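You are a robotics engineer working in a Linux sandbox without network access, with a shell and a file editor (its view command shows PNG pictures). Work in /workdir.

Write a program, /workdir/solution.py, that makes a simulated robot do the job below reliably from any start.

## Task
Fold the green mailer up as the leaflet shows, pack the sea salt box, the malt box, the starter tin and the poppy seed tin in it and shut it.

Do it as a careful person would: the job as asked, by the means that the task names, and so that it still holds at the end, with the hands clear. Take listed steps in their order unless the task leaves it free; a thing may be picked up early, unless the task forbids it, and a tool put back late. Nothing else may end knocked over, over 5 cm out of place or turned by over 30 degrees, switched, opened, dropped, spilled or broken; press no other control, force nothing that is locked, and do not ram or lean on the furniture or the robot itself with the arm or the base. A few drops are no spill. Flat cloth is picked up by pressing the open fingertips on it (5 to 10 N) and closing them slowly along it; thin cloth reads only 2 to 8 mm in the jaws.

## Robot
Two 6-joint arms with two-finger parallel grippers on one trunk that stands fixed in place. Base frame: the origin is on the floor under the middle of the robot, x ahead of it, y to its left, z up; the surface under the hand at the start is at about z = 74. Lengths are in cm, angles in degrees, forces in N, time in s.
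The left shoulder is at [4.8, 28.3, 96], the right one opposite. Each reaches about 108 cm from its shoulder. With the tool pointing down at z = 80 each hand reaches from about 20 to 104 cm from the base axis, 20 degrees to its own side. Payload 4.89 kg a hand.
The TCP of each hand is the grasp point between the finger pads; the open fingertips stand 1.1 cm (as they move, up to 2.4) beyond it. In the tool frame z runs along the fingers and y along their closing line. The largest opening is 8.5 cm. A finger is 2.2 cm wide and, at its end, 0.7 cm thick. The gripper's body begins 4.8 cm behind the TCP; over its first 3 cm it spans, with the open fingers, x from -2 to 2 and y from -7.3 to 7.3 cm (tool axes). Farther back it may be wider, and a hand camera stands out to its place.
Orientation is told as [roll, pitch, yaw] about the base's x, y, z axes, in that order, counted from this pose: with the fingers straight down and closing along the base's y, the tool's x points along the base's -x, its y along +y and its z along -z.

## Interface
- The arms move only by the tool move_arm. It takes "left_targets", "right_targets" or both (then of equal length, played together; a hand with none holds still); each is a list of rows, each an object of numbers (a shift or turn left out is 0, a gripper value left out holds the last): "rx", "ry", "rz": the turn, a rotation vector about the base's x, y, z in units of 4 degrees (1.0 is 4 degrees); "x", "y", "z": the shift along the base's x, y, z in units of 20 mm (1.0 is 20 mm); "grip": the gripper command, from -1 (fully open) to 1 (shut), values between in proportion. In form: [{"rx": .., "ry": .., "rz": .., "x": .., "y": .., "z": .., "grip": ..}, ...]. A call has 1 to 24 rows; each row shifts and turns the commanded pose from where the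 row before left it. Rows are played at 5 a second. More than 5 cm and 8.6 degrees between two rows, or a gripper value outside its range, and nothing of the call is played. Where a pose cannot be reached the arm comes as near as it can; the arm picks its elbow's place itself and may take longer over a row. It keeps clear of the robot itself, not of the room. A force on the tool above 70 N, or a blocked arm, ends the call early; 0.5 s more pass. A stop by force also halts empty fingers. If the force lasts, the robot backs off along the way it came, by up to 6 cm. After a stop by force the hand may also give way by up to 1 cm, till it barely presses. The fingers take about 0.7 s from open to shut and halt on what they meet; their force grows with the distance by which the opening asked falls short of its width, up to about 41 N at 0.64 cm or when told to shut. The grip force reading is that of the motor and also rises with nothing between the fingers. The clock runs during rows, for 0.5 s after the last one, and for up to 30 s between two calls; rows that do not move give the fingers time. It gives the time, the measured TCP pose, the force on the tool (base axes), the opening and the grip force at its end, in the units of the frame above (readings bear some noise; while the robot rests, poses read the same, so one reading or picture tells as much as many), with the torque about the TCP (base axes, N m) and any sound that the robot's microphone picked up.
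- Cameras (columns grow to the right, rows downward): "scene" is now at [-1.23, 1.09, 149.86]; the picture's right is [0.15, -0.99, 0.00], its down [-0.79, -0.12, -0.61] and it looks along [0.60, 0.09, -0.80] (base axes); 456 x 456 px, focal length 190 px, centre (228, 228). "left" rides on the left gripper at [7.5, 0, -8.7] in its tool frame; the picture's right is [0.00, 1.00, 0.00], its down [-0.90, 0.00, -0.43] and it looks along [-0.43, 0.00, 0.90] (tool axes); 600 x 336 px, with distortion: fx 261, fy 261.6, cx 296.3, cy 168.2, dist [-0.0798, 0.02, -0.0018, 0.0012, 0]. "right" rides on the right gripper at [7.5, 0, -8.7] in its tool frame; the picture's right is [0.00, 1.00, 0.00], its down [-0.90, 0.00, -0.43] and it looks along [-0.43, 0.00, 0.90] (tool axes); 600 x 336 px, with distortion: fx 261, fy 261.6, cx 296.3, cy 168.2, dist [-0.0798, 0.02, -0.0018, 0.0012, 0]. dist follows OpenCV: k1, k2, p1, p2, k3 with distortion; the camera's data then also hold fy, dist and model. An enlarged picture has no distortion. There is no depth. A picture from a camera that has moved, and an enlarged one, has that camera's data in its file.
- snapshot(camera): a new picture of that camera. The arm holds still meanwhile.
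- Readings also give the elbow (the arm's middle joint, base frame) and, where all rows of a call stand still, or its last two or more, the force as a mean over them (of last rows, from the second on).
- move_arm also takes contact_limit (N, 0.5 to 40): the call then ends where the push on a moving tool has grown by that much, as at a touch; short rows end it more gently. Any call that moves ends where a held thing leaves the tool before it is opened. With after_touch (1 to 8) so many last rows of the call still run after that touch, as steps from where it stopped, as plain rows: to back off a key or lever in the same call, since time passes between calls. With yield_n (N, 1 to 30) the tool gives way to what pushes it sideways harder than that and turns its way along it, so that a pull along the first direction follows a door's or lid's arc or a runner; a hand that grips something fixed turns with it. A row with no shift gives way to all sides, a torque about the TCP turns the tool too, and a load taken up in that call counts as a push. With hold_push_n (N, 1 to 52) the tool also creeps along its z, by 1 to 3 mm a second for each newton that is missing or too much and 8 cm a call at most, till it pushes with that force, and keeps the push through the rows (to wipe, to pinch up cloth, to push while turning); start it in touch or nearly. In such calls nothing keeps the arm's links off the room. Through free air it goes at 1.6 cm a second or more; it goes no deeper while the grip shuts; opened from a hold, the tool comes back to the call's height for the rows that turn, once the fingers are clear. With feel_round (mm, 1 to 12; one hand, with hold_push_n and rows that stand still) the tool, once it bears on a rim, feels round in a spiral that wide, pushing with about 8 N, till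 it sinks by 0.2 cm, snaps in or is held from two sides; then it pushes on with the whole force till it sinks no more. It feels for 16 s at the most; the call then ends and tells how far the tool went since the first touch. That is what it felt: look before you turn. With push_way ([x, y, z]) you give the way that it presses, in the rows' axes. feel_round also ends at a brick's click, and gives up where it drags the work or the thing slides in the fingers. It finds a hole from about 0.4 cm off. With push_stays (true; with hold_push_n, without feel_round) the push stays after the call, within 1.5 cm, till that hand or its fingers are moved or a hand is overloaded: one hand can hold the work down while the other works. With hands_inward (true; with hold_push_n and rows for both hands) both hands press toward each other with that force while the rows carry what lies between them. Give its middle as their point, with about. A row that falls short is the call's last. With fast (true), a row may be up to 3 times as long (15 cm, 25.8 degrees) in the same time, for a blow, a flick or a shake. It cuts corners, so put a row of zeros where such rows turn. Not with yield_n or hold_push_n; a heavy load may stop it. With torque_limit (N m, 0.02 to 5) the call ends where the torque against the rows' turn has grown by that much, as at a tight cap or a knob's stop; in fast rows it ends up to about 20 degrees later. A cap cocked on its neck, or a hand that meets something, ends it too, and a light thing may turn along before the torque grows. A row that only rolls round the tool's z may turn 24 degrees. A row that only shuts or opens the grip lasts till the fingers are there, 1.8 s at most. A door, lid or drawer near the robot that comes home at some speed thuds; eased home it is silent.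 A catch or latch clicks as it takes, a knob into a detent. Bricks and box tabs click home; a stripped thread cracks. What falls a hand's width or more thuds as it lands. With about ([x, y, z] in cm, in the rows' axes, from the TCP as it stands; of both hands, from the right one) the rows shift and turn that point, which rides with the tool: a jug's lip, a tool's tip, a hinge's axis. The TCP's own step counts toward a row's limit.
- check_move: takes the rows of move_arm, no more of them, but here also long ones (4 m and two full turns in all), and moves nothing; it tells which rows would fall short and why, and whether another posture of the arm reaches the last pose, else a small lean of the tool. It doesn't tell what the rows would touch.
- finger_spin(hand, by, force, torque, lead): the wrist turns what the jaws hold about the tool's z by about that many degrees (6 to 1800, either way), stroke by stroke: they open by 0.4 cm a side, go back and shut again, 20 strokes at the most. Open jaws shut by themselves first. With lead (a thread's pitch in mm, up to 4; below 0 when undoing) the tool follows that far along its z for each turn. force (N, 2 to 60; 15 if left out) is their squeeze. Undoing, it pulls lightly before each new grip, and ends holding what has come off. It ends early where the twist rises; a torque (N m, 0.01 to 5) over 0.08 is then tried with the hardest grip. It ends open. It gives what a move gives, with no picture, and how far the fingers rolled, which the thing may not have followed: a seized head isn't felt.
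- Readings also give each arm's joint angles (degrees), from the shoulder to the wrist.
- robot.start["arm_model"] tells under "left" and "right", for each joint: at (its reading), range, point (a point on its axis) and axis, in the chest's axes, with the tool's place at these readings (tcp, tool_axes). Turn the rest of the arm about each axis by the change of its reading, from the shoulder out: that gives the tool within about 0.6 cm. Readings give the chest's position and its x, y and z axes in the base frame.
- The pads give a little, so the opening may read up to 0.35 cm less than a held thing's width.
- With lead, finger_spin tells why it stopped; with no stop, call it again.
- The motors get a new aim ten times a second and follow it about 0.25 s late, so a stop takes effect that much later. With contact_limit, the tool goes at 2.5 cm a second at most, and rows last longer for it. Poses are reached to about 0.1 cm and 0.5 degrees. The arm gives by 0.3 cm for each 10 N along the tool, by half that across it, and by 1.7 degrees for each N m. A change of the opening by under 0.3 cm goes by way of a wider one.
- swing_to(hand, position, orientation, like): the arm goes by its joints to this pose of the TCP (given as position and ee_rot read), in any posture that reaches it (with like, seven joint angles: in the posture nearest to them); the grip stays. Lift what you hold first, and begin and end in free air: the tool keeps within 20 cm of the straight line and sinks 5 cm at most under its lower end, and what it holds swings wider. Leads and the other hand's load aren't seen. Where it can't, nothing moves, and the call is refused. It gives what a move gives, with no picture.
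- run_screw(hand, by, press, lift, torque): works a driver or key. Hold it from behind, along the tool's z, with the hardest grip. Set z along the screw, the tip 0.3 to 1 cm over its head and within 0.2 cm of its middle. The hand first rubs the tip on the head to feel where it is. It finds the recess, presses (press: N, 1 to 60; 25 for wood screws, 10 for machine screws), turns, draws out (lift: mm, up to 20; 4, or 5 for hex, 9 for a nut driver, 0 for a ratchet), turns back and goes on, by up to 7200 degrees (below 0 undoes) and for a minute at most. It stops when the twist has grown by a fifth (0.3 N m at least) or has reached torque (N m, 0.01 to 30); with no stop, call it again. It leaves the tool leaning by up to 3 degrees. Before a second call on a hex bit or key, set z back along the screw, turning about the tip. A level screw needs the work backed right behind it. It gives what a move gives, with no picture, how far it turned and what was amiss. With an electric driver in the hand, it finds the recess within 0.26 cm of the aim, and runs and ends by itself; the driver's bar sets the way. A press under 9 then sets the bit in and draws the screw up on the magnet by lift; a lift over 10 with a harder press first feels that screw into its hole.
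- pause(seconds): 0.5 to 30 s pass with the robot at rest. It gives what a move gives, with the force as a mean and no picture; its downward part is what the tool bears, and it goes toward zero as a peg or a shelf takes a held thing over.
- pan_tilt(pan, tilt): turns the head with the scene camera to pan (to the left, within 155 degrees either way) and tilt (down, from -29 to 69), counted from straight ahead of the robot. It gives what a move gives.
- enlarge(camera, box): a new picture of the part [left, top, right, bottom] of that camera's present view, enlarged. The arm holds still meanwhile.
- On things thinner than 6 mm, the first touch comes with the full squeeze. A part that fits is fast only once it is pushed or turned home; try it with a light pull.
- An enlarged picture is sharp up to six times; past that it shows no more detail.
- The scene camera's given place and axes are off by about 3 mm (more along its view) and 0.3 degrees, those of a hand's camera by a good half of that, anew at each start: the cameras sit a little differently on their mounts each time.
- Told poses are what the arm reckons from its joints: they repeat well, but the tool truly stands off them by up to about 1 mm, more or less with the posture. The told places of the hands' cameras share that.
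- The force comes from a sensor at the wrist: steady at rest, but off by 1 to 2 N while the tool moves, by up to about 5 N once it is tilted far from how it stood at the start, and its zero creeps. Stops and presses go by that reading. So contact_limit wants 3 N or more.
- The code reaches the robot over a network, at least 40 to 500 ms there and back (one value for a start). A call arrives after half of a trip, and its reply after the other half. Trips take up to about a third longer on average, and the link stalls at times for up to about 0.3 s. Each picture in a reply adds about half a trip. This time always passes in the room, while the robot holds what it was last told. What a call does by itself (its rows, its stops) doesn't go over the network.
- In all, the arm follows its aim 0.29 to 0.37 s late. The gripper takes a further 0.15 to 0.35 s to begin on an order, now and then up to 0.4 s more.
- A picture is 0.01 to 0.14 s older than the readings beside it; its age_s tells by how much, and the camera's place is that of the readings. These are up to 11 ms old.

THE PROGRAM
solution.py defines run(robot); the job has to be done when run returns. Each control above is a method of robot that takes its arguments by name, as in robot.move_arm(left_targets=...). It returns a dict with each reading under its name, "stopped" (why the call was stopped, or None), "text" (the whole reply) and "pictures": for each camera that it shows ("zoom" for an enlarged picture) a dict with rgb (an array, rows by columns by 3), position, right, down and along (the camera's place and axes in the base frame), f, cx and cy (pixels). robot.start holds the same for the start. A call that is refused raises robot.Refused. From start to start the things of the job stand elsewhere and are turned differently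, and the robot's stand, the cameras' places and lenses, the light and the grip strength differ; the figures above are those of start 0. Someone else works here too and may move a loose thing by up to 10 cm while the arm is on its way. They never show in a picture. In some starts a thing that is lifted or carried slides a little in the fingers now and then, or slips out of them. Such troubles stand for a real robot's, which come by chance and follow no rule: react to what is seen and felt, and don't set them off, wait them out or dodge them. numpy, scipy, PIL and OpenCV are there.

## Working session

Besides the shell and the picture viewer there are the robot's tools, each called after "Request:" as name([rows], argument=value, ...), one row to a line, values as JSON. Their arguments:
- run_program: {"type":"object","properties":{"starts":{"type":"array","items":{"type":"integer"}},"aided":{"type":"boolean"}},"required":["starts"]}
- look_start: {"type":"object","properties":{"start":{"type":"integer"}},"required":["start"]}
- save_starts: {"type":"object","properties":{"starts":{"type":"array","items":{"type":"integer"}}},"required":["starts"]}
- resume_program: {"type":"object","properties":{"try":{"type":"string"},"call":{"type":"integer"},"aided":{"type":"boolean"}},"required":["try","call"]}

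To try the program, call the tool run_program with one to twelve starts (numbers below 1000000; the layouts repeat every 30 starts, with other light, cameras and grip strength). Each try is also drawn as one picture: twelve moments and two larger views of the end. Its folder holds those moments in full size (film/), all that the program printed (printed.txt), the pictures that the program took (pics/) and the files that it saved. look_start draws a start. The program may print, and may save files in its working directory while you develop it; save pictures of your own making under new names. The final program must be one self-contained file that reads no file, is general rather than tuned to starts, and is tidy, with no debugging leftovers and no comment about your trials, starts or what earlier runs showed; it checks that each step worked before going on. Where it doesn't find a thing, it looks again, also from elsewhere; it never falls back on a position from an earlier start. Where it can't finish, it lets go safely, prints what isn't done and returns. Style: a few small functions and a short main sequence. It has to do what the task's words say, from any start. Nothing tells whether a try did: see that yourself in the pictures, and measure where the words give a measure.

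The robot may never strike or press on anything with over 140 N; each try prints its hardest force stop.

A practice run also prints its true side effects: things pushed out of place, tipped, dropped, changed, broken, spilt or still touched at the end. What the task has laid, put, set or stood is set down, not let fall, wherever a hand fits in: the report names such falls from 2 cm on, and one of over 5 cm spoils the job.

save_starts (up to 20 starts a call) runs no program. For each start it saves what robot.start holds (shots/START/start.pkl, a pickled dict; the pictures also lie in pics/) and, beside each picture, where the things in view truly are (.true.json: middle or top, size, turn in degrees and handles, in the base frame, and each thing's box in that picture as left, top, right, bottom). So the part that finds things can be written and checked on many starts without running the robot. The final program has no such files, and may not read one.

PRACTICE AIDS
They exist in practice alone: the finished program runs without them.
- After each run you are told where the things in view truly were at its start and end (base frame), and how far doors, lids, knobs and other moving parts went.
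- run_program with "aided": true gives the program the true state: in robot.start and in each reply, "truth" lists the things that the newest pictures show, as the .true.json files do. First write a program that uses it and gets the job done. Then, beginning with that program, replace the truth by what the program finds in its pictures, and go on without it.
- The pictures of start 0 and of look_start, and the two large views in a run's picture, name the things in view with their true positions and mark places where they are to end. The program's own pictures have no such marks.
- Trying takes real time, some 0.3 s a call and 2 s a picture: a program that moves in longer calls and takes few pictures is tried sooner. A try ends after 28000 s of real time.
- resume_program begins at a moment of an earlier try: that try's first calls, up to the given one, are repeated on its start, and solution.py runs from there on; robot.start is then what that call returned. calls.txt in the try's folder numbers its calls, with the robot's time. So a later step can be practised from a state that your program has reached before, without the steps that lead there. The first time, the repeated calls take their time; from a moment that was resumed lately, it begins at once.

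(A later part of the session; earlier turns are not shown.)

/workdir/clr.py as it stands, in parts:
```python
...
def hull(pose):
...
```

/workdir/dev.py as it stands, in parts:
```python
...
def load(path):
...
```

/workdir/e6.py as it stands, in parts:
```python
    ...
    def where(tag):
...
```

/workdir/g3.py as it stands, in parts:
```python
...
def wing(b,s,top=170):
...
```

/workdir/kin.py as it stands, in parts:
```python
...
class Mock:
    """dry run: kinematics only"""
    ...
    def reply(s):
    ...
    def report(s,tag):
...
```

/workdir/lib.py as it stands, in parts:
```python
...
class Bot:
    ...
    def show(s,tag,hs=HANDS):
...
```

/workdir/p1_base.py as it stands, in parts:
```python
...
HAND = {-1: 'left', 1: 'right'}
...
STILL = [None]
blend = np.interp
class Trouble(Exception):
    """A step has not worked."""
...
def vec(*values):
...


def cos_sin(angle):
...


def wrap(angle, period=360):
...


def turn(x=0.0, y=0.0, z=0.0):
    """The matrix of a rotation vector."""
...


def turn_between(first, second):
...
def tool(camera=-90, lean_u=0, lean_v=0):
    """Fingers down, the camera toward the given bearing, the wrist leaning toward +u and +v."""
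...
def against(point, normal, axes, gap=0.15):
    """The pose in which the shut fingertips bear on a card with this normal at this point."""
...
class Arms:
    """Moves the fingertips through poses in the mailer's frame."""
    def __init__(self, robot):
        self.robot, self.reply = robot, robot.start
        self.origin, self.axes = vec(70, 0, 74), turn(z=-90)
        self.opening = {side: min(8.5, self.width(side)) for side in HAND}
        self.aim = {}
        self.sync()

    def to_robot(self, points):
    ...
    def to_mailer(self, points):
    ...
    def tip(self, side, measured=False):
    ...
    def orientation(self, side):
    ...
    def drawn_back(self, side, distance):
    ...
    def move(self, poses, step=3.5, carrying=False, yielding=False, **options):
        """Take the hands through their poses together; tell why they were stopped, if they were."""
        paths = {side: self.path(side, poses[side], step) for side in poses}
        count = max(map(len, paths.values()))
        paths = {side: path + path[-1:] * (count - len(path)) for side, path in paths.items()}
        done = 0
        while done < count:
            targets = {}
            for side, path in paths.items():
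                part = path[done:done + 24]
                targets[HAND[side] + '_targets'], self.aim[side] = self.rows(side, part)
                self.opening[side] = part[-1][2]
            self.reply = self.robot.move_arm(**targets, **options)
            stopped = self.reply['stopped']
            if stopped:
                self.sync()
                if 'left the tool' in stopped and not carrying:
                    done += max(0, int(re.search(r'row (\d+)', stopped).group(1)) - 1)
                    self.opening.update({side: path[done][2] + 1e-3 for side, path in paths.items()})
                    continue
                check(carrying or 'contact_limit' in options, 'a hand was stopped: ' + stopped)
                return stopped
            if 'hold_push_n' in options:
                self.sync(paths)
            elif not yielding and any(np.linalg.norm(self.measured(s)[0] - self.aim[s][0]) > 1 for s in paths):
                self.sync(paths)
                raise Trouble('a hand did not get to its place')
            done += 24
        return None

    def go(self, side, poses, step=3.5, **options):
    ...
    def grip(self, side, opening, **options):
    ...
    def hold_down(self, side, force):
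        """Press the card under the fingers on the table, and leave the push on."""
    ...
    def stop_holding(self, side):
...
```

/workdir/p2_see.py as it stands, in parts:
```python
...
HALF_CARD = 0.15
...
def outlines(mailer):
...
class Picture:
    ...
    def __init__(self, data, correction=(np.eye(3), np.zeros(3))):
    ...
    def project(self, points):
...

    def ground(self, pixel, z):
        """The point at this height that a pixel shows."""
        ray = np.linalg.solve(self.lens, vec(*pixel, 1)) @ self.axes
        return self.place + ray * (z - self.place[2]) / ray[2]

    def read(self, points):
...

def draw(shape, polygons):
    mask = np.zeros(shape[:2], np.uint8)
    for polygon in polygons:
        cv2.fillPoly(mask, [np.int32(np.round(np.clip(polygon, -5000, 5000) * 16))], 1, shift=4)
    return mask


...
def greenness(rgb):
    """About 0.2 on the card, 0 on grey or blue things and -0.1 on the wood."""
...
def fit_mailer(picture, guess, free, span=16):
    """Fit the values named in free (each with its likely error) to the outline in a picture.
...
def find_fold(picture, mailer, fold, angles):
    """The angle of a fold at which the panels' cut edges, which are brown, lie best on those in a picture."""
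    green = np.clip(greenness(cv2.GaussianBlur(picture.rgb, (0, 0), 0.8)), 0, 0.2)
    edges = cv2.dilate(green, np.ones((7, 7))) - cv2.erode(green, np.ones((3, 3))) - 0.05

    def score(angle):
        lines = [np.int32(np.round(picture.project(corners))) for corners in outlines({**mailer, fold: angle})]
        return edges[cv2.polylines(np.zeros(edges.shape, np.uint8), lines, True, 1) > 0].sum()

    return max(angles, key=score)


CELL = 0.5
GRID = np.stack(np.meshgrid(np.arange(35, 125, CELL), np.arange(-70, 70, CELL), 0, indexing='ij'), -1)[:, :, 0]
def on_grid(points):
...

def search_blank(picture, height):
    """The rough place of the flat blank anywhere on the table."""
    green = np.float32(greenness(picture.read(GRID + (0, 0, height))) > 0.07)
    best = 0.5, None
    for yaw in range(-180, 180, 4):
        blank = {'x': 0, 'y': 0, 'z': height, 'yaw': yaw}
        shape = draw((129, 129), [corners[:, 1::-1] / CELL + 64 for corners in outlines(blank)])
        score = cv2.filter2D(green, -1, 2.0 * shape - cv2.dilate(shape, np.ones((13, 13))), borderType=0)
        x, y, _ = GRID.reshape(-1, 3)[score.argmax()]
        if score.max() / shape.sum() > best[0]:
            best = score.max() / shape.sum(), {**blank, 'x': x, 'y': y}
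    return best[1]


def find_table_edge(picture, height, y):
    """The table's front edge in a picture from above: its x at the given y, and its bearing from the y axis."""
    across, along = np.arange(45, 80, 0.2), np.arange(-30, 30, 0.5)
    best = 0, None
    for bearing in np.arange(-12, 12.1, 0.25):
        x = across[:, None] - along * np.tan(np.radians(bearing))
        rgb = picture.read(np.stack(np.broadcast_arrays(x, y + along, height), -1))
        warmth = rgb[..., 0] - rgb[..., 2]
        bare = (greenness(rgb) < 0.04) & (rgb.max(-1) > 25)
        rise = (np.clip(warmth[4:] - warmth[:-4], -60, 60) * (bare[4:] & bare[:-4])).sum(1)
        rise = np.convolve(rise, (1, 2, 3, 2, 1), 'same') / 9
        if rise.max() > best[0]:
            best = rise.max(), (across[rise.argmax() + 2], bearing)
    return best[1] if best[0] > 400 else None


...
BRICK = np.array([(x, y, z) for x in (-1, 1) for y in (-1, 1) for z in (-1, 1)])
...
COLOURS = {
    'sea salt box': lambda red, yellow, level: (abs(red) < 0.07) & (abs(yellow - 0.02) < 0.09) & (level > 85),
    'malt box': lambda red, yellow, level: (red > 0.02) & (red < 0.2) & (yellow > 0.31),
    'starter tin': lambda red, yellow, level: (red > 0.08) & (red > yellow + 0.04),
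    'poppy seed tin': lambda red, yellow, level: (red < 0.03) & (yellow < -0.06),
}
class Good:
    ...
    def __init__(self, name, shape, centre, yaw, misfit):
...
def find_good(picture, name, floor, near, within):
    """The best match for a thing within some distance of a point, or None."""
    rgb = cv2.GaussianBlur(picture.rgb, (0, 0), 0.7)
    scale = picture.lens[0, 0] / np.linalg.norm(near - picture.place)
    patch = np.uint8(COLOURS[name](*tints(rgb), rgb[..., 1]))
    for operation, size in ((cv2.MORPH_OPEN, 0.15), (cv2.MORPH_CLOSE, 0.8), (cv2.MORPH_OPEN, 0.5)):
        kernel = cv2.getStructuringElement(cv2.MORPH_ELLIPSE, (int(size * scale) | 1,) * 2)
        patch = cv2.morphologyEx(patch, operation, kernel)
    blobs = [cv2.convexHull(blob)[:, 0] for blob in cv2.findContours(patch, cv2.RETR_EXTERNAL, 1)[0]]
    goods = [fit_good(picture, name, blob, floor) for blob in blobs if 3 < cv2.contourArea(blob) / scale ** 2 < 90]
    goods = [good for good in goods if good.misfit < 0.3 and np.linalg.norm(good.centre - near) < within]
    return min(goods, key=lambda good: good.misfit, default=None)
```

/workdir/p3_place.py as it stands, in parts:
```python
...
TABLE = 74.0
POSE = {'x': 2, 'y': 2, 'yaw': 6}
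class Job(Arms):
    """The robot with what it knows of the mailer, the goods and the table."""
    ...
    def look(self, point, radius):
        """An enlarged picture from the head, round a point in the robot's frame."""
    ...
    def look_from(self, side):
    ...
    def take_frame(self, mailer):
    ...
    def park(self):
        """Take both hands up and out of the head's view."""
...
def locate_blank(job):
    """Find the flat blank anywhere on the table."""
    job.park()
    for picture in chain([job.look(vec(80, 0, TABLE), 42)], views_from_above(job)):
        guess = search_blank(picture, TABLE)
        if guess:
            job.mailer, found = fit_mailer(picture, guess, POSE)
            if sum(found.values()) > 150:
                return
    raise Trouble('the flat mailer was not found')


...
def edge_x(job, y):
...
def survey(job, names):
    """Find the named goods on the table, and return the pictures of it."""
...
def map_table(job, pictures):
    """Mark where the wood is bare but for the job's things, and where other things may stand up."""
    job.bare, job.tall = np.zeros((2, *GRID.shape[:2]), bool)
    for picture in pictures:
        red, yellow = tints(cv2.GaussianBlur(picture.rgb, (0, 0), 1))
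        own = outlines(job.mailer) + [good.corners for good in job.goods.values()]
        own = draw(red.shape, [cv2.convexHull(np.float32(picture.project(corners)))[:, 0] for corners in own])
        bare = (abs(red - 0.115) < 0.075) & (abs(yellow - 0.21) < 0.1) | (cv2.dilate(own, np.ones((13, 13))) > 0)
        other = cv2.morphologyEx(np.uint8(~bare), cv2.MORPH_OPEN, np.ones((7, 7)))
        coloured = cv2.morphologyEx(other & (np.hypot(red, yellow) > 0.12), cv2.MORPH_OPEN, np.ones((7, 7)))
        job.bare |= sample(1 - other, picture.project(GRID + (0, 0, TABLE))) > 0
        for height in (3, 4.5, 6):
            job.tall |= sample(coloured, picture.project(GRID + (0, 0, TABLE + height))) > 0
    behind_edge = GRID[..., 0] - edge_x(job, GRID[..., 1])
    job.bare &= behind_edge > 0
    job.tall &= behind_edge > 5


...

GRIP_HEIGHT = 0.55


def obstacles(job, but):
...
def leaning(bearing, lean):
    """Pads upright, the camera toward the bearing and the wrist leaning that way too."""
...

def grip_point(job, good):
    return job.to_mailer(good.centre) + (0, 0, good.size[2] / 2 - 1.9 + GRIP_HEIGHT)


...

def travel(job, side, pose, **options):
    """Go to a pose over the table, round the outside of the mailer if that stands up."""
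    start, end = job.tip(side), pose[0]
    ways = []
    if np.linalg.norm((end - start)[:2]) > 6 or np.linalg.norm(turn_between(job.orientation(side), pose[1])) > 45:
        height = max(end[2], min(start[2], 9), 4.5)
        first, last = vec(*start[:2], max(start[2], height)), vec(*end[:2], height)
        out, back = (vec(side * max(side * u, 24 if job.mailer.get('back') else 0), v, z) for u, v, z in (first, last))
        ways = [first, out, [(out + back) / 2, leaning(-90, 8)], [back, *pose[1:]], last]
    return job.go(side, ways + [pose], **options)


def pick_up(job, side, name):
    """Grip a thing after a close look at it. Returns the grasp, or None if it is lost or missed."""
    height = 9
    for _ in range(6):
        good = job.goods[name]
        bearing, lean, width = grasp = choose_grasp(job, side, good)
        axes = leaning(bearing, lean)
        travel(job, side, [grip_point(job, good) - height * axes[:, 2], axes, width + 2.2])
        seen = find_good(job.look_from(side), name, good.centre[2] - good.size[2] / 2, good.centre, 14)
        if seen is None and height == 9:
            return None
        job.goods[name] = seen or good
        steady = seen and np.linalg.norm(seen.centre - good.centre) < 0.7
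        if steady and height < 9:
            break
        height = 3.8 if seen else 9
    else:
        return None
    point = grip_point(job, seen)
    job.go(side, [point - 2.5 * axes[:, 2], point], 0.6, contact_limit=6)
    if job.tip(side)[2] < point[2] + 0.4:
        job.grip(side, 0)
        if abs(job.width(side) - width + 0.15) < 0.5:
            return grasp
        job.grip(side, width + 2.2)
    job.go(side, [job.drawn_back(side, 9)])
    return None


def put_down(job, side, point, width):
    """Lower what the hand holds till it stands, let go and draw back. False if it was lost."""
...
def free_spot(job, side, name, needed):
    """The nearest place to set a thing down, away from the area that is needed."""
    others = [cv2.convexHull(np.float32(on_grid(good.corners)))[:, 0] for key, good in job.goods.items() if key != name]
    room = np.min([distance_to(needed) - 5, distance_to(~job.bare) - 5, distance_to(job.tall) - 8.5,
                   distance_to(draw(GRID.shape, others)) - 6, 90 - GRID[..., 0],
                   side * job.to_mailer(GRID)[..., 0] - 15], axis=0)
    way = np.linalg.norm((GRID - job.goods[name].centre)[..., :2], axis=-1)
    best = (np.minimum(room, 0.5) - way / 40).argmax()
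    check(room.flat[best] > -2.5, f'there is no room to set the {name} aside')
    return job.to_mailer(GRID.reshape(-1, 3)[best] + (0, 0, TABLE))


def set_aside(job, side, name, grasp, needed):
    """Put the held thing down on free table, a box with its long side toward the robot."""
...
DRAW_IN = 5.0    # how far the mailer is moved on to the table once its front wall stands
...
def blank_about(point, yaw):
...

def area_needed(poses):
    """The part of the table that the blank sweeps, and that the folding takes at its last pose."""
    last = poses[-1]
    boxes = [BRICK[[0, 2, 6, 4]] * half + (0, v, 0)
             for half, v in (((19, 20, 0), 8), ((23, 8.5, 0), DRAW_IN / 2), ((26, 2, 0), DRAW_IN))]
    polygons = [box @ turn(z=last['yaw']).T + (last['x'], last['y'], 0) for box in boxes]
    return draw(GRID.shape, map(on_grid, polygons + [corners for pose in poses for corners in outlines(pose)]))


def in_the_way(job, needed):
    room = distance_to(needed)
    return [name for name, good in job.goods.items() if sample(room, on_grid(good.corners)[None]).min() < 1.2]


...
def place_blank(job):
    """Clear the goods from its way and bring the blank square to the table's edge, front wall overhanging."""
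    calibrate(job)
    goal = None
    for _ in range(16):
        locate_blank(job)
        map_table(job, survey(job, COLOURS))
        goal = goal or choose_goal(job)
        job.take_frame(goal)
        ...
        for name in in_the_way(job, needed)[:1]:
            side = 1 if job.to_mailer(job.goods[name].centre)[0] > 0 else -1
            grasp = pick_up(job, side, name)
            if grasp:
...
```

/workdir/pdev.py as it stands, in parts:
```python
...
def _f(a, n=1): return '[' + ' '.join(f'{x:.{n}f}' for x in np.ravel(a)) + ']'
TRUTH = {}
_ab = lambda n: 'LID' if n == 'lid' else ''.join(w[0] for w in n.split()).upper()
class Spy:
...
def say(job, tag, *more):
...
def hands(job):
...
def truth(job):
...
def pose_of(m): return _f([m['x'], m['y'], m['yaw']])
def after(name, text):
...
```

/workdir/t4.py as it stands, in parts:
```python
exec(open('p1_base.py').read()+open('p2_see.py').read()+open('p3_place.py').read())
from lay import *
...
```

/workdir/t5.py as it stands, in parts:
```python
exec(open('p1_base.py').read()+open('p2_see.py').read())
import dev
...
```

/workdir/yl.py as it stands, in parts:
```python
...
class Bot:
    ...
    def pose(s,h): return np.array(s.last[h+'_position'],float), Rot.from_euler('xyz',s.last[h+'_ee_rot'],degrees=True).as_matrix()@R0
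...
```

View /workdir/shots/6/pics/000_scene.png

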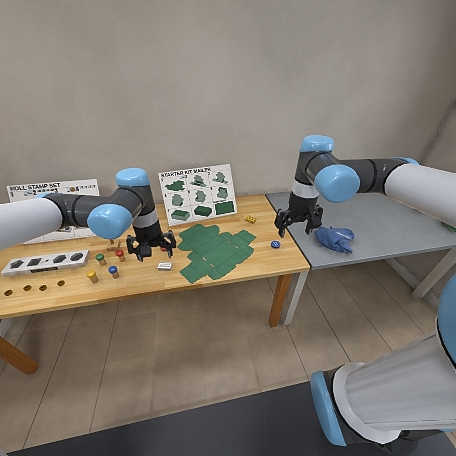

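```bash
cd /workdir && python - <<'E'
s=open('p2_see.py').read()
s=s.replace("np.ones((3, 3))) - 0.05","np.ones((3, 3))) - 0.025")
a=s.index('def search_blank'); b=s.index('def find_table_edge')
s=s[:a]+'''def search_mailer(picture, guess, turns):
    """The rough place of a mailer of known shape anywhere on the table, or None."""
    green = np.float32(greenness(picture.read(GRID + (0, 0, guess['z']))) > 0.07)
    best = 0.4, None
    for yaw in guess['yaw'] + turns:
        shadows = [picture.ground(picture.project(corners), guess['z']) for corners in outlines({**guess, 'yaw': yaw})]
        shape = draw((193, 193), [(corners[:, 1::-1] - (guess['y'], guess['x'])) / CELL + 96 for corners in shadows])
        score = cv2.filter2D(green, -1, 2.0 * shape - cv2.dilate(shape, np.ones((13, 13))), borderType=0)
        x, y, _ = GRID.reshape(-1, 3)[score.argmax()]
        if score.max() / shape.sum() > best[0]:
            best = score.max() / shape.sum(), {**guess, 'x': x, 'y': y, 'yaw': yaw}
    return best[1]


'''+s[b:]
s=s.replace('''    def ground(self, pixel, z):
        """The point at this height that a pixel shows."""
        ray = np.linalg.solve(self.lens, vec(*pixel, 1)) @ self.axes
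        return self.place + ray * (z - self.place[2]) / ray[2]
''','''    def ground(self, pixels, z):
        """The points at this height that the pixels show."""
        rays = np.insert(pixels, 2, 1, axis=-1) @ np.linalg.inv(self.lens).T @ self.axes
        return self.place + rays * (z - self.place[2]) / rays[..., 2:]
''')
open('p2_see.py','w').write(s)
s=open('p3_place.py').read()
s=s.replace("guess = search_blank(picture, TABLE)","guess = search_mailer(picture, blank_about(vec(80, 0, TABLE), 0), np.arange(-180, 180, 4))")
a=s.index('def travel'); b=s.index('def pick_up')
s=s[:a]+'''def travel(job, side, pose, **options):
    """Go to a pose over the table, round the outside of the mailer if that stands up."""
    start, end = job.tip(side), pose[0]
    ways = []
    if np.linalg.norm((end - start)[:2]) > 6 or np.linalg.norm(turn_between(job.orientation(side), pose[1])) > 45:
        height = max(end[2], min(start[2], 9), CARRY_HEIGHT)
        first, last = vec(*start[:2], max(start[2], height)), vec(*end[:2], height)
        out, back = (vec(side * max(side * u, 25 if job.mailer.get('back') else 0), v, z) for u, v, z in (first, last))
        ways = [first, out, [None, leaning(-90, 8)], back, [None, *pose[1:]], last]
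    return job.go(side, ways + [pose], **options)


'''+s[b:]
s=s.replace("GRIP_HEIGHT = 0.55\n","GRIP_HEIGHT = 0.55\nCARRY_HEIGHT = 3.5\n")
open('p3_place.py','w').write(s)
s=open('p1_base.py').read()
s=s.replace("        self.aim = {}\n","        self.aim, self.clicks = {}, 0\n")
s=s.replace("            stopped = self.reply['stopped']\n","            self.clicks += ''.join(re.findall('heard:.*', self.reply['text'])).count('click')\n            stopped = self.reply['stopped']\n")
open('p1_base.py','w').write(s)
E
cat > p4_fold.py <<'E'


# ---------------------------------------------------------------- folding the tray

def hand(side, swing=0, out=0, ahead=0):
    """A hand's orientation: the camera swung toward its own side, the wrist leaning out and toward the lid."""
    return tool(side * swing - 90, side * out, ahead)


def stand_by(job, sides=HAND):
    """Take the hands out to the sides of the mailer."""
    job.move({side: [[vec(27 * side, -8, 14), hand(side), 0]] for side in sides})


def observe(job, *folds):
    """Find the mailer's place anew, and the angles of the named folds."""
    picture = job.look(job.to_robot(vec(0, 5, 4)), 26)
    mailer = job.mailer
    for _ in range(2):
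        mailer = fit_mailer(picture, mailer, POSE, span=12)[0]
        for fold in folds:
            mailer[fold] = find_fold(picture, mailer, fold, range(-4, 125, 4))
        mailer, found = fit_mailer(picture, mailer, {**POSE, **dict.fromkeys(folds, 8)}, span=6)
        if sum(found.values()) > 130:
            job.mailer = mailer
            job.take_frame(mailer)
            return [mailer[fold] for fold in folds]
        picture = job.look(job.to_robot(vec(0, 5, 4)), 36)
        mailer = search_mailer(picture, job.mailer, np.arange(-45, 46, 3))
        check(mailer, 'the mailer is not found')
    raise Trouble('the mailer is not folded as it should be')


def behind_back_wall(side, angle, radius=19, u=5.8):
    axes = hand(side, blend(angle, (10, 90), (0, 90)), blend(angle, (20, 70, 120, 160), (54, 48, 15, 10)),
                blend(angle, (20, 90, 120, 160), (0, 12, 15, 5)))
    cos, sin = cos_sin(angle)
    return against((side * u, 5.4 + radius * cos, HALF_CARD + radius * sin), (0, sin, -cos), axes)


def raise_back_wall(job, side):
    """Tip the blank over the table's edge to get a finger under its flap; then hold the base and lift the flap."""
    spot, pressing = vec(-3 * side, -11.2, 0), hand(-side, out=10)
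    x, y, _ = job.to_robot(spot)
    depth = 0.21 * (edge_x(job, y) - x) - 2 * HALF_CARD
    job.move({-side: [[spot + (0, 0, 6), pressing, 0], spot + (0, 0, 1)],
              side: [[vec(14 * side, 23.7, 8), behind_back_wall(side, 0)[1], 0], vec(11 * side, 23.7, 2.4)]})
    job.go(-side, [against(spot - (0, 0, depth), (0, 0, 1), pressing, gap=0)], 0.3)
    job.go(side, [vec(5.8 * side, 23.7, 2.4)], 2)
    job.go(-side, [spot + (0, 0, 1), spot + (0, 0, 5), [vec(-side, -0.5, 6), hand(-side, ahead=-38), 8],
                   vec(-side, -0.5, 2.6)], 2)
    job.hold_down(-side, 14)
    job.go(side, [behind_back_wall(side, angle) for angle in (*range(15, 116, 5), *range(105, 44, -10))], 2)
    job.stop_holding(-side)
    job.move({side: [job.tip(side) + (16 * side, 0, 0)], -side: [job.tip(-side) + (0, -4, 4)]})
    job.mailer['back'] = 62


def crease_back_wall(job, side, beyond):
    """Fold the back wall forward far enough that it springs back to upright."""
    def near_hinge(angle):
        return behind_back_wall(side, angle, 5.2, 0)

    start = int(job.mailer['back']) - 17
    point, axes, _ = behind_back_wall(side, start)
    job.move({-side: [[vec(-17.5 * side, 0, 6), hand(-side, 90, 30), 6.5], vec(-17.5 * side, 0, 1.9)],
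              side: [[point + (16 * side, 0, 0), axes, 0], point]})
    job.hold_down(-side, 18)
    job.go(side, [behind_back_wall(side, angle, u=blend(angle, (100, 120), (5.8, 0)))
                  for angle in (*range(start, 121, 5), 125)] + [near_hinge(122), near_hinge(135)], 2)
    job.go(side, [near_hinge(angle) for angle in range(140, 171, 5)], 0.25, contact_limit=8)
    job.go(side, [job.tip(side) + (0, -0.5, -1.3)], 0.25, yielding=True)
    for _ in range(14):
        _, v, z = job.tip(side, measured=True) - (0, 5.3, HALF_CARD)
        if np.degrees(np.arctan2(z, v) + np.arcsin(0.46 / np.hypot(z, v))) > beyond:
            break
        job.go(side, [job.tip(side) + (0, -0.1, -0.28), STILL], 0.15, yielding=True)
    job.go(side, [*map(near_hinge, range(150, 119, -10)), behind_back_wall(side, 120, u=0),
                  *(behind_back_wall(side, angle) for angle in (100, 85, 70))], 2)
    job.go(side, [job.tip(side) + (16 * side, 0, 0)])
    job.stop_holding(-side)
    job.mailer.update({'back': 95, ('back ear', -1): -37, ('back ear', 1): -37})


def fold_back_wall(job):
    side, beyond = 1 if job.mailer['y'] <= 0 else -1, 158
    for _ in range(6):
        if job.mailer.get('back', 0) < 35:
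            raise_back_wall(job, side)
        else:
            crease_back_wall(job, side, beyond)
            beyond += 3
        stand_by(job)
        if observe(job, 'back')[0] > 86:
            return
    raise Trouble('the back wall does not stay up')


def outside_front_wall(angle, radius=4.8):
    axes, (cos, sin) = hand(1, out=10, ahead=blend(angle, (60, 120), (-30, -15))), cos_sin(angle)
    return [vec(5, -5.4 - radius * cos - 0.15 * sin, HALF_CARD + radius * sin - 0.15 * cos) + 1.1 * axes[:, 0], axes, 0]


def pinch(job, side, thickness):
    job.grip(side, 0)
    check(thickness - 0.2 < job.width(side) < thickness + 0.4, 'the fingers missed the card')


def let_go(job, side):
    job.grip(side, 3, yielding=True)
    job.go(side, [job.drawn_back(side, 7)])


def pinch_front_wall(job, side):
    """Draw the leaning front wall upright between the jaws, and hold the mailer by it."""
    job.go(side, [vec(16 * side, -8, 12), [vec(6.3 * side, -6.4, 11), hand(side, 90, 10), 6.5], vec(5 * side, -6.4, 3.6)])
    job.go(side, [[vec(5 * side, -5.4, 3.6), None, 1.5], [None, None, 0]], 0.4)
    pinch(job, side, 0.3)


def fold_front_wall(job):
    """Lift the overhanging front wall from below, crease it and draw the mailer on to the table by it."""
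    job.move({-1: [[vec(-15, -3, 6), hand(-1, 0, 25, -16), 0], vec(-4, -2, 4), vec(-4, 0.8, 1.9)],
              1: [[vec(5, -15, 6), outside_front_wall(0)[1], 0], vec(5, -15, -2)]})
    job.hold_down(-1, 16)
    angles = *range(-10, 111, 10), 112, *range(105, 44, -10)
    job.go(1, [outside_front_wall(-20, 5), *map(outside_front_wall, angles)], 1.5)
    job.go(1, [job.tip(1) + (0, -2, 4), vec(9, -8, 12)])
    pinch_front_wall(job, 1)
    job.stop_holding(-1)
    job.go(-1, [job.tip(-1) - (0, 1, 0), job.drawn_back(-1, 9) - (3, 1, 0), vec(-22, -2, 12)])
    job.go(1, [job.tip(1) + (0, DRAW_IN, 0)], 1)
    job.mailer['x'], job.mailer['y'], _ = job.to_robot(vec(0, DRAW_IN, 0))
    job.mailer['front'] = 90
    check(observe(job, 'front')[0] > 80, 'the front wall is not up')


def behind_ear(side, end, angle):
    if end > 0:
        axes = hand(side, 0, blend(angle, (130, 165), (50, 43)), blend(angle, (0, 60, 110, 165), (10, -10, -12, -28)))
    else:
        axes = hand(side, 0, 50, blend(angle, (0, 70, 130, 165), (-10, 0, 0, 8)))
    (cos, sin), radius = cos_sin(angle), 3.7 if end > 0 else 3.4
    return against((side * (9 + radius * cos), end * (5.4 - radius * sin), 2.1), (side * sin, end * cos, 0), axes)


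def fold_ears(job, side):
    """Fold the ears of one side in so far that they spring back to square."""
    for end, ear, start in ((1, ('back ear', side), -40), (-1, ('front ear', side), -10)):
        for _ in range(3):
            point, axes, _ = behind_ear(side, end, start)
            job.go(side, [[point + (6 * side, 3 * end, 5), axes, 0], point + (2 * side, 2.5 * end, 0),
                          point + (0, 1.5 * end, 0)])
            angles = *range(start, 161, 10), 165, *range(155, 64, -15)
            job.go(side, [behind_ear(side, end, angle) for angle in angles], 1.5)
            job.go(side, [job.tip(side) + (9 * side, 0, 4)])
            job.mailer[ear] = 85
            if observe(job, 'back', ear)[1] > 65:
                break
        else:
            raise Trouble(f'the {HAND[side]} {ear[0]} does not stay in')


def under_side_wall(side, angle):
    axes, (cos, sin) = hand(side, 0, blend(angle, (0, 90), (45, 40)), blend(angle, (30, 90), (0, -10))), cos_sin(angle)
    return against((side * (9.33 + 11.2 * cos), 0, HALF_CARD + 11.2 * sin), (side * sin, 0, -cos), axes)


def raise_side_wall(job, side, far_edge, tilt):
    """Tip the mailer with the other hand, so that a finger gets under the side wall, and stand that up."""
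    point, axes = job.tip(-side), job.orientation(-side)
    tipping, edge = turn(y=-tilt * side), vec(-far_edge * side, 0, 0)
    job.move({-side: [[edge + tipping @ (point - edge), tipping @ axes]],
              side: [[vec(25.5 * side, 0, 6), hand(side, 0, 45), 0]]}, 1.5)
    job.go(side, [vec(24.5 * side, 0, 1), vec(20.5 * side, 0, 1)], 1.5)
    job.go(-side, [[point, axes]], 0.7)
    job.go(side, [under_side_wall(side, angle) for angle in (*range(10, 91, 10), 95)], 2)


def astride(side, inner, outer):
    """The pose with one fingertip at each of two points (u, z) across a side wall."""
    (u, z), (across, drop) = np.add(inner, outer) / 2, np.subtract(outer, inner) * (1, -1)
    axes = turn(x=10) @ hand(side, 0, np.degrees(np.arctan2(drop, across)))
    return [vec(side * u, 0, z), axes, np.hypot(across, drop) - 0.7]


ROLL = (((7.3, 11.15), (11.3, 7.8)), ((5.3, 9.55), (10, 5.5)), ((4.3, 7.05), (9.85, 4.2)), ((4.5, 4.5), (9.85, 2.9)),
        ((5.9, 2.45), (9.85, 2.1)), ((7.4, 2), (9.85, 2)), ((8.15, 2), (9.85, 2)))


def roll_side_wall(job, side):
    """Roll the inner wall down over the ears between the jaws, and press it till both tabs click."""
    job.clicks = 0
    job.go(side, [pose for inner, outer in ROLL for pose in (astride(side, inner, outer), STILL)], 0.6)
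    for v in (-0.5, 2, -2.5):
        job.grip(side, 0)
        let_go(job, side)
        job.go(side, [[None, None, 0], vec(8.9 * side, v, 7.5)])
        job.go(side, [vec(8.9 * side, v, 5.5)], 0.2, contact_limit=12)
        job.go(side, [vec(8.9 * side, -0.5, 8.5)])
        if job.clicks >= 2:
            job.mailer.update({('outer', side): 90, ('top', side): 81, ('inner', side): 98})
            return
        job.go(side, [[None, None, 4.5], [vec(8.3 * side, 0, 2), None, 4.5], astride(side, *ROLL[-1])], 1.5)
    raise Trouble(f'the tabs of the {HAND[side]} wall did not lock')


def fold_side_walls(job):
    fold_ears(job, -1)
    pinch_front_wall(job, -1)
    let_go(job, 1)
    job.go(1, [vec(20, -6, 12)])
    observe(job)
    fold_ears(job, 1)
    raise_side_wall(job, 1, far_edge=22, tilt=7)
    roll_side_wall(job, 1)
    job.go(1, [[vec(9, -1, 8.5), hand(1, ahead=-10), 3], vec(9, 0, 3.5)])
    pinch(job, 1, 1.0)
    let_go(job, -1)
    job.go(-1, [vec(-20, -6, 12)])
    observe(job)
    raise_side_wall(job, -1, far_edge=9.5, tilt=6)
    roll_side_wall(job, -1)
    let_go(job, 1)
    stand_by(job)
    check(min(observe(job, 'back', ('outer', -1), ('outer', 1))) > 75, 'the walls do not stand')
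E
cat > p5_pack.py <<'E'


# ---------------------------------------------------------------- packing

def choose_slot(job, side, good, packed):
    """The lowest place in the tray where a thing stands firmly and the fingers have room."""
    v, u = np.mgrid[-6:6:0.1, -9:9:0.1]
    heights = np.full(u.shape, 2 * HALF_CARD)
    for corners in (job.to_mailer(job.goods[name].corners) for name in packed):
        heights = np.maximum(heights, corners[:, 2].max() * draw(u.shape, [hull((corners[:, :2] + (9, 6)) * 10)]))

    def area(across, along):
        return np.ones((int(10 * along) | 1, int(10 * across) | 1))

    length, width, _ = good.size
    level = np.maximum(cv2.dilate(heights, area(width + 0.3, length + 0.3)),
                       cv2.dilate(heights, area(width + 2.6, 2.4)) - 0.3)
    unsteady = cv2.erode(heights, area(1.6, 1.6)) < level - 0.4
    cramped = (abs(u) > np.where(level < 1, 2.85, 3.35)) | (abs(v - 0.4) > 1.5)
    best = (level + 5 * unsteady + 99 * cramped - 0.1 * side * u + 0.3 * abs(v - 0.4)).argmin()
    return vec(u.flat[best], v.flat[best], level.flat[best])


def carry_in(job, side, grasp, slot):
    """Take the held thing low over the table, then over the side wall and down into its place."""
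    _, lean, width = grasp
    point = slot + (0, 0, GRIP_HEIGHT)
    over_the_wall = [vec(17 * side, -1, 7.8), vec(slot[0], slot[1] - 0.6, 7.8), point + (0, -0.1, 0.9)]
    stopped = travel(job, side, [vec(17 * side, -1, CARRY_HEIGHT), leaning(-90, lean), 0], carrying=True)
    if not (stopped or job.width(side) < width - 1 or job.go(side, over_the_wall, 2.5, carrying=True)):
        put_down(job, side, point, width)


def find_in_tray(job, side, name):
    """Look into the tray for a thing, from one place after another."""
    job.go(side, [np.maximum(job.tip(side), (-99, -99, 10))])
    for u, v in ((2, 0.5), (0, 3)):
        job.go(side, [[vec(side * u, v, 11), leaning(-90, 8), 8.5]])
        picture = job.look_from(side)
        seen = [find_good(picture, name, TABLE + level, job.to_robot(vec(0, 0, level)), 9) for level in (0.3, 2.2)]
        seen = [good for good in seen if good and np.all(abs(job.to_mailer(good.centre)) < (8, 5, 5))]
        if seen:
            return min(seen, key=lambda good: good.misfit)
    return None


def pack_good(job, name, packed):
    for _ in range(6):
        observe(job)
        survey(job, [name])
        side = side_of(job, name)
        grasp = pick_up(job, side, name)
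        good = job.goods[name]
        if grasp and grasp[2] > good.size[1]:
            set_aside(job, side, name, grasp, area_round(job.mailer, (19, 20, 8)))
        elif grasp:
            carry_in(job, side, grasp, choose_slot(job, side, good, packed))
            inside = find_in_tray(job, side, name)
            if inside:
                job.goods[name] = inside
                return stand_by(job, [side])
        travel(job, side, [vec(27 * side, -8, 14), hand(side), 0])
    raise Trouble(f'the {name} could not be packed')


def pack_goods(job):
    """Stand the boxes on the tray's floor and the tins on the boxes."""
    packed = []
    for name in COLOURS:
        pack_good(job, name, packed)
        packed.append(name)
E
cat > p6_shut.py <<'E'


# ---------------------------------------------------------------- shutting

def on_lid(tilt, u, inward, along):
    """A point given from the lid's hinge, when the lid leans forward by tilt."""
    return vec(u, 5.95, 6.22) + turn(x=tilt) @ (0, -inward, along)


def round_lid(side, u, inner, outer, along, out=54, tilt=-5):
    """The pose with one fingertip before the lid and one behind it, coming in from the side."""
    return [on_lid(tilt, side * u, (inner + outer) / 2, along), turn(x=tilt) @ hand(side, 90, out), max(0, inner - outer)]


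def behind_wing(side, angle):
    """One finger turns the wing in, while the other goes behind the lid to squeeze against."""
    (cos, sin), radius = cos_sin(angle), blend(angle, (100, 170), (3.6, 2.8))
    inner = radius * sin - 0.2 * cos - blend(angle, (80, 100), (0.7, 0))
    outer = blend(angle, (40, 75, 120, 160), (min(inner, 1.5), -1, -0.8, -0.15))
    return round_lid(side, 8.2 + radius * cos + blend(angle, (0, 60), (0, 0.75)) + 0.15 * sin, inner, outer, 5.7)


def fold_wing(job, side, beyond):
    point, axes, _ = behind_wing(side, -10)
    job.go(side, [[point + (7 * side, 0, 4), axes, 0], point + (4 * side, 2, 2), point + (0, 1.5, 0)])
    job.go(side, [behind_wing(side, angle) for angle in range(-10, beyond + 1, 10)], 1.2)


def fold_wings(job):
    """Fold both wings in, and keep hold of the lid and its right wing."""
    job.go(-1, [[vec(-24, 2, 22), hand(-1, 90, 45), 5], round_lid(-1, 13, 2.5, -2.5, 14.5, 45),
                round_lid(-1, 5.2, 2.5, -2.5, 6.8, 45)])
    pinch(job, -1, 0.3)
    fold_wing(job, 1, 170)
    pinch(job, 1, 0.7)
    job.grip(-1, 4)
    job.go(-1, [job.drawn_back(-1, 11)])
    fold_wing(job, -1, 160)
    job.go(-1, [behind_wing(-1, angle) for angle in range(160, 74, -10)], 1.2)
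    job.go(-1, [job.drawn_back(-1, 6)])
    job.mailer.update({('wing', -1): 88, ('wing', 1): 172})
    check(observe(job, ('wing', -1))[0] > 75, 'the left wing does not stay in')


def behind_flap(tilt, angle):
    (cos, sin), radius = cos_sin(tilt + angle), blend(angle, (60, 104), (3.8, 3))
    axes = hand(-1, 0, 25, blend(tilt + angle, (50, 160), (-5, -35)))
    return against(on_lid(tilt, 4.5, 0, 10.45) + radius * vec(0, -sin, cos), (0, cos, sin), axes)


def behind_lid(tilt):
    cos, sin = cos_sin(tilt)
    return against(on_lid(tilt, -1, 0, 8.5), (0, cos, sin), hand(-1, 0, 25, -5))


def shut_lid(job):
    """Lower the lid with one hand while the other tucks the flap in, then press it home."""
    def holding(tilt):
        return round_lid(1, 6.2, 0.55, -0.15, 5.7, tilt=tilt)[:2]

    job.go(1, [holding(tilt) for tilt in range(0, 51, 10)], 1)
    point, axes, _ = behind_flap(50, -10)
    job.go(-1, [[vec(-20, -2, 22), axes, 0], point + (0, 1, 3), point])
    job.go(-1, [behind_flap(50, angle) for angle in (*range(0, 121, 10), 125)], 1)
    tilts = range(53, 66, 3)
    job.move({-1: [behind_flap(tilt, 125) for tilt in tilts], 1: [holding(tilt) for tilt in tilts]}, 1)
    job.go(-1, [job.tip(-1) + (0, -2.5, 1), job.tip(-1) + (0, -2, 5.5), behind_lid(52), behind_lid(64)], 1.5)
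    job.grip(1, 1.6)
    job.go(1, [job.drawn_back(1, 9)], 1.5)
    job.go(-1, [behind_lid(tilt) for tilt in range(66, 91, 3)], 1)
    job.go(-1, [job.tip(-1) - (0, 0, 1.5)], 0.2, contact_limit=6)
    job.go(-1, [job.tip(-1) + (0, 0, 5)], 0.5)
    stand_by(job)
    job.mailer.update({'back': 90, 'front': 85, 'lid': 91, 'flap': 88, ('wing', 1): 100})
    observe(job)
E
python - <<'E'
s=open('/workdir/p3_place.py').read()
s=s.replace("[cv2.convexHull(np.float32(picture.project(corners)))[:, 0] for corners in own]","[hull(picture.project(corners)) for corners in own]")
s=s.replace("[cv2.convexHull(np.float32(on_grid(good.corners)))[:, 0] for key","[hull(on_grid(good.corners)) for key")
a=s.index('def area_needed'); b=s.index('def in_the_way')
s=s[:a]+'''def area_round(mailer, *boxes):
    """The part of the table under boxes that are given by half width, half depth and middle v."""
    boxes = [BRICK[[0, 2, 6, 4]] * (width, depth, 0) + (0, v, 0) for width, depth, v in boxes]
    return draw(GRID.shape, [on_grid(box @ turn(z=mailer['yaw']).T + (mailer['x'], mailer['y'], 0)) for box in boxes])


def area_needed(poses):
    """The part of the table that the blank sweeps, and that the folding takes at its last pose."""
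    swept = draw(GRID.shape, [on_grid(corners) for pose in poses for corners in outlines(pose)])
    return swept | area_round(poses[-1], (19, 20, 8), (23, 8.5, DRAW_IN / 2), (26, 2, DRAW_IN))


'''+s[b:]
s=s.replace("            side = 1 if job.to_mailer(job.goods[name].centre)[0] > 0 else -1\n","            side = side_of(job, name)\n")
s=s.replace("def grip_point(job, good):","def side_of(job, name):\n    return 1 if job.to_mailer(job.goods[name].centre)[0] > 0 else -1\n\n\ndef grip_point(job, good):")
open('/workdir/p3_place.py','w').write(s)
s=open('/workdir/p2_see.py').read()
s=s.replace("def draw(shape","def hull(points):\n    return cv2.convexHull(np.float32(points))[:, 0]\n\n\ndef draw(shape")
s=s.replace("blobs = [cv2.convexHull(blob)[:, 0] for","blobs = [hull(blob) for")
open('/workdir/p2_see.py','w').write(s)
E
cat > t6.py <<'E'
# dry run for reach
import kin
exec(''.join(open(f).read() for f in ('p1_base.py','p2_see.py','p3_place.py','p4_fold.py','p5_pack.py','p6_shut.py')))
def check(a,b): pass
def observe(job,*f):
    job.take_frame(job.mailer); return [90]*len(f)
import sys
for x in (60,65):
  for y in (-10,-5,0,1,6):
    m=kin.Mock(); job=Job.__new__(Job); Arms.__init__(job,m); job.edge=vec(x,0); job.mailer={'x':x+7,'y':y,'z':74,'yaw':-90}; job.take_frame(job.mailer); job.goods={}
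    side=1 if y<=0 else -1; job.park()
    def step(n,f,*a):
        try: f(job,*a)
        except Trouble as e: pass
        m.report(f'{x} {y} {n}')
    step('raise',raise_back_wall,side); stand_by(job); step('crease',crease_back_wall,side,158); stand_by(job)
    step('front',fold_front_wall)
    r0=roll_side_wall
    def roll(job,s):
        try: r0(job,s)
        except Trouble: pass
    roll_side_wall=roll; step('sides',fold_side_walls); roll_side_wall=r0
    for s in HAND:
        for u in (-3.3,3.3):
            step(f'carry{s}{u}',carry_in,s,(0,8,-5),vec(u,0.4,0.3))
        for u,v in ((2,0.5),(0,3)): job.go(s,[[vec(s*u,v,11),leaning(-90,8),8.5]])
        step(f'look{s}',stand_by)
    step('wings',fold_wings); step('shut',shut_lid)
E
python t6.py
```

```text
60 -10 shut ['right: j5 20..90']
60 -5 shut ['right: j5 24..90']
65 -10 raise ['right: elbow 28']
65 -10 shut ['right: j5 21..90']
65 -5 raise ['right: elbow 26']
65 0 raise ['right: elbow 22']
65 1 raise ['left: elbow 23']
65 6 raise ['left: elbow 27']
```

```bash
cd /workdir && cat >> pdev.py <<'E'
def _nm(k): return k if isinstance(k, str) else 'LR'[k[1] > 0] + _ab(k[0])
def _true(keys):
    full = lambda k: {'back': 'back wall', 'front': 'front wall', 'flap': 'tuck flap'}.get(k, k) if isinstance(k, str) else HAND[k[1]] + ' ' + {'outer': 'outer wall', 'wing': 'lid wing'}.get(k[0], k[0])
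    return [TRUTH.get(full(k), {}).get('now', np.nan) for k in keys]
def _err(job):
    m = TRUTH.get('green mailer')
    if not m: return pose_of(job.mailer)
    e = (vec(job.mailer['x'], job.mailer['y'], 0) - m['centre']) @ job.axes
    return f"{pose_of(job.mailer)} e{_f(e[:2])}{wrap(job.mailer['yaw'] - m['yaw']):.0f}"
after('observe', lambda j, r, *k: _err(j) + ''.join(f' {_nm(a)}={b:.0f}/{c:.0f}' for a, b, c in zip(k, r, _true(k))))
after('roll_side_wall', lambda j, r, s: f'clicks {j.clicks}')
after('choose_slot', lambda j, r, *a: _f(r))
after('find_in_tray', lambda j, r, s, n: r and f"{_f(j.to_mailer(r.centre))} m{r.misfit:.2f} " + (f"e{_f(r.centre - TRUTH[n]['centre'])}" if n in TRUTH else ''))
after('shut_lid', lambda j, r: truth(j))
def save(job, tag):
    pickle.dump({k: v for k, v in job.__dict__.items() if k not in ('robot', 'reply')}, open(f'job_{tag}.pkl', 'wb')); say(job, 'SAVED', tag)
def restore(robot, path):
    job = Job.__new__(Job); job.__dict__.update(pickle.load(open(path, 'rb'))); job.robot = Spy(robot); job.reply = robot.start
    return job
STEPS = 'place_blank fold_back_wall fold_front_wall fold_side_walls pack_goods fold_wings shut_lid'.split()
def steps(job, first=0, last=99):
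    try:
        for name in STEPS[first:last]:
            globals()[name](job); save(job, name)
    except Trouble as t:
        say(job, 'TROUBLE', t, hands(job)); job.look(job.to_robot(vec(0, 5, 4)), 26); print(truth(job))
E
cat > main.py <<'E'
def run(robot):
    steps(Job(Spy(robot)))
E
cat > mk.sh <<'E'
#!/bin/sh
cat p1_base.py p2_see.py p3_place.py p4_fold.py p5_pack.py p6_shut.py "$@" > solution.py
E
./mk.sh pdev.py main.py && python -c "import solution"
```

```text
(no output)
```

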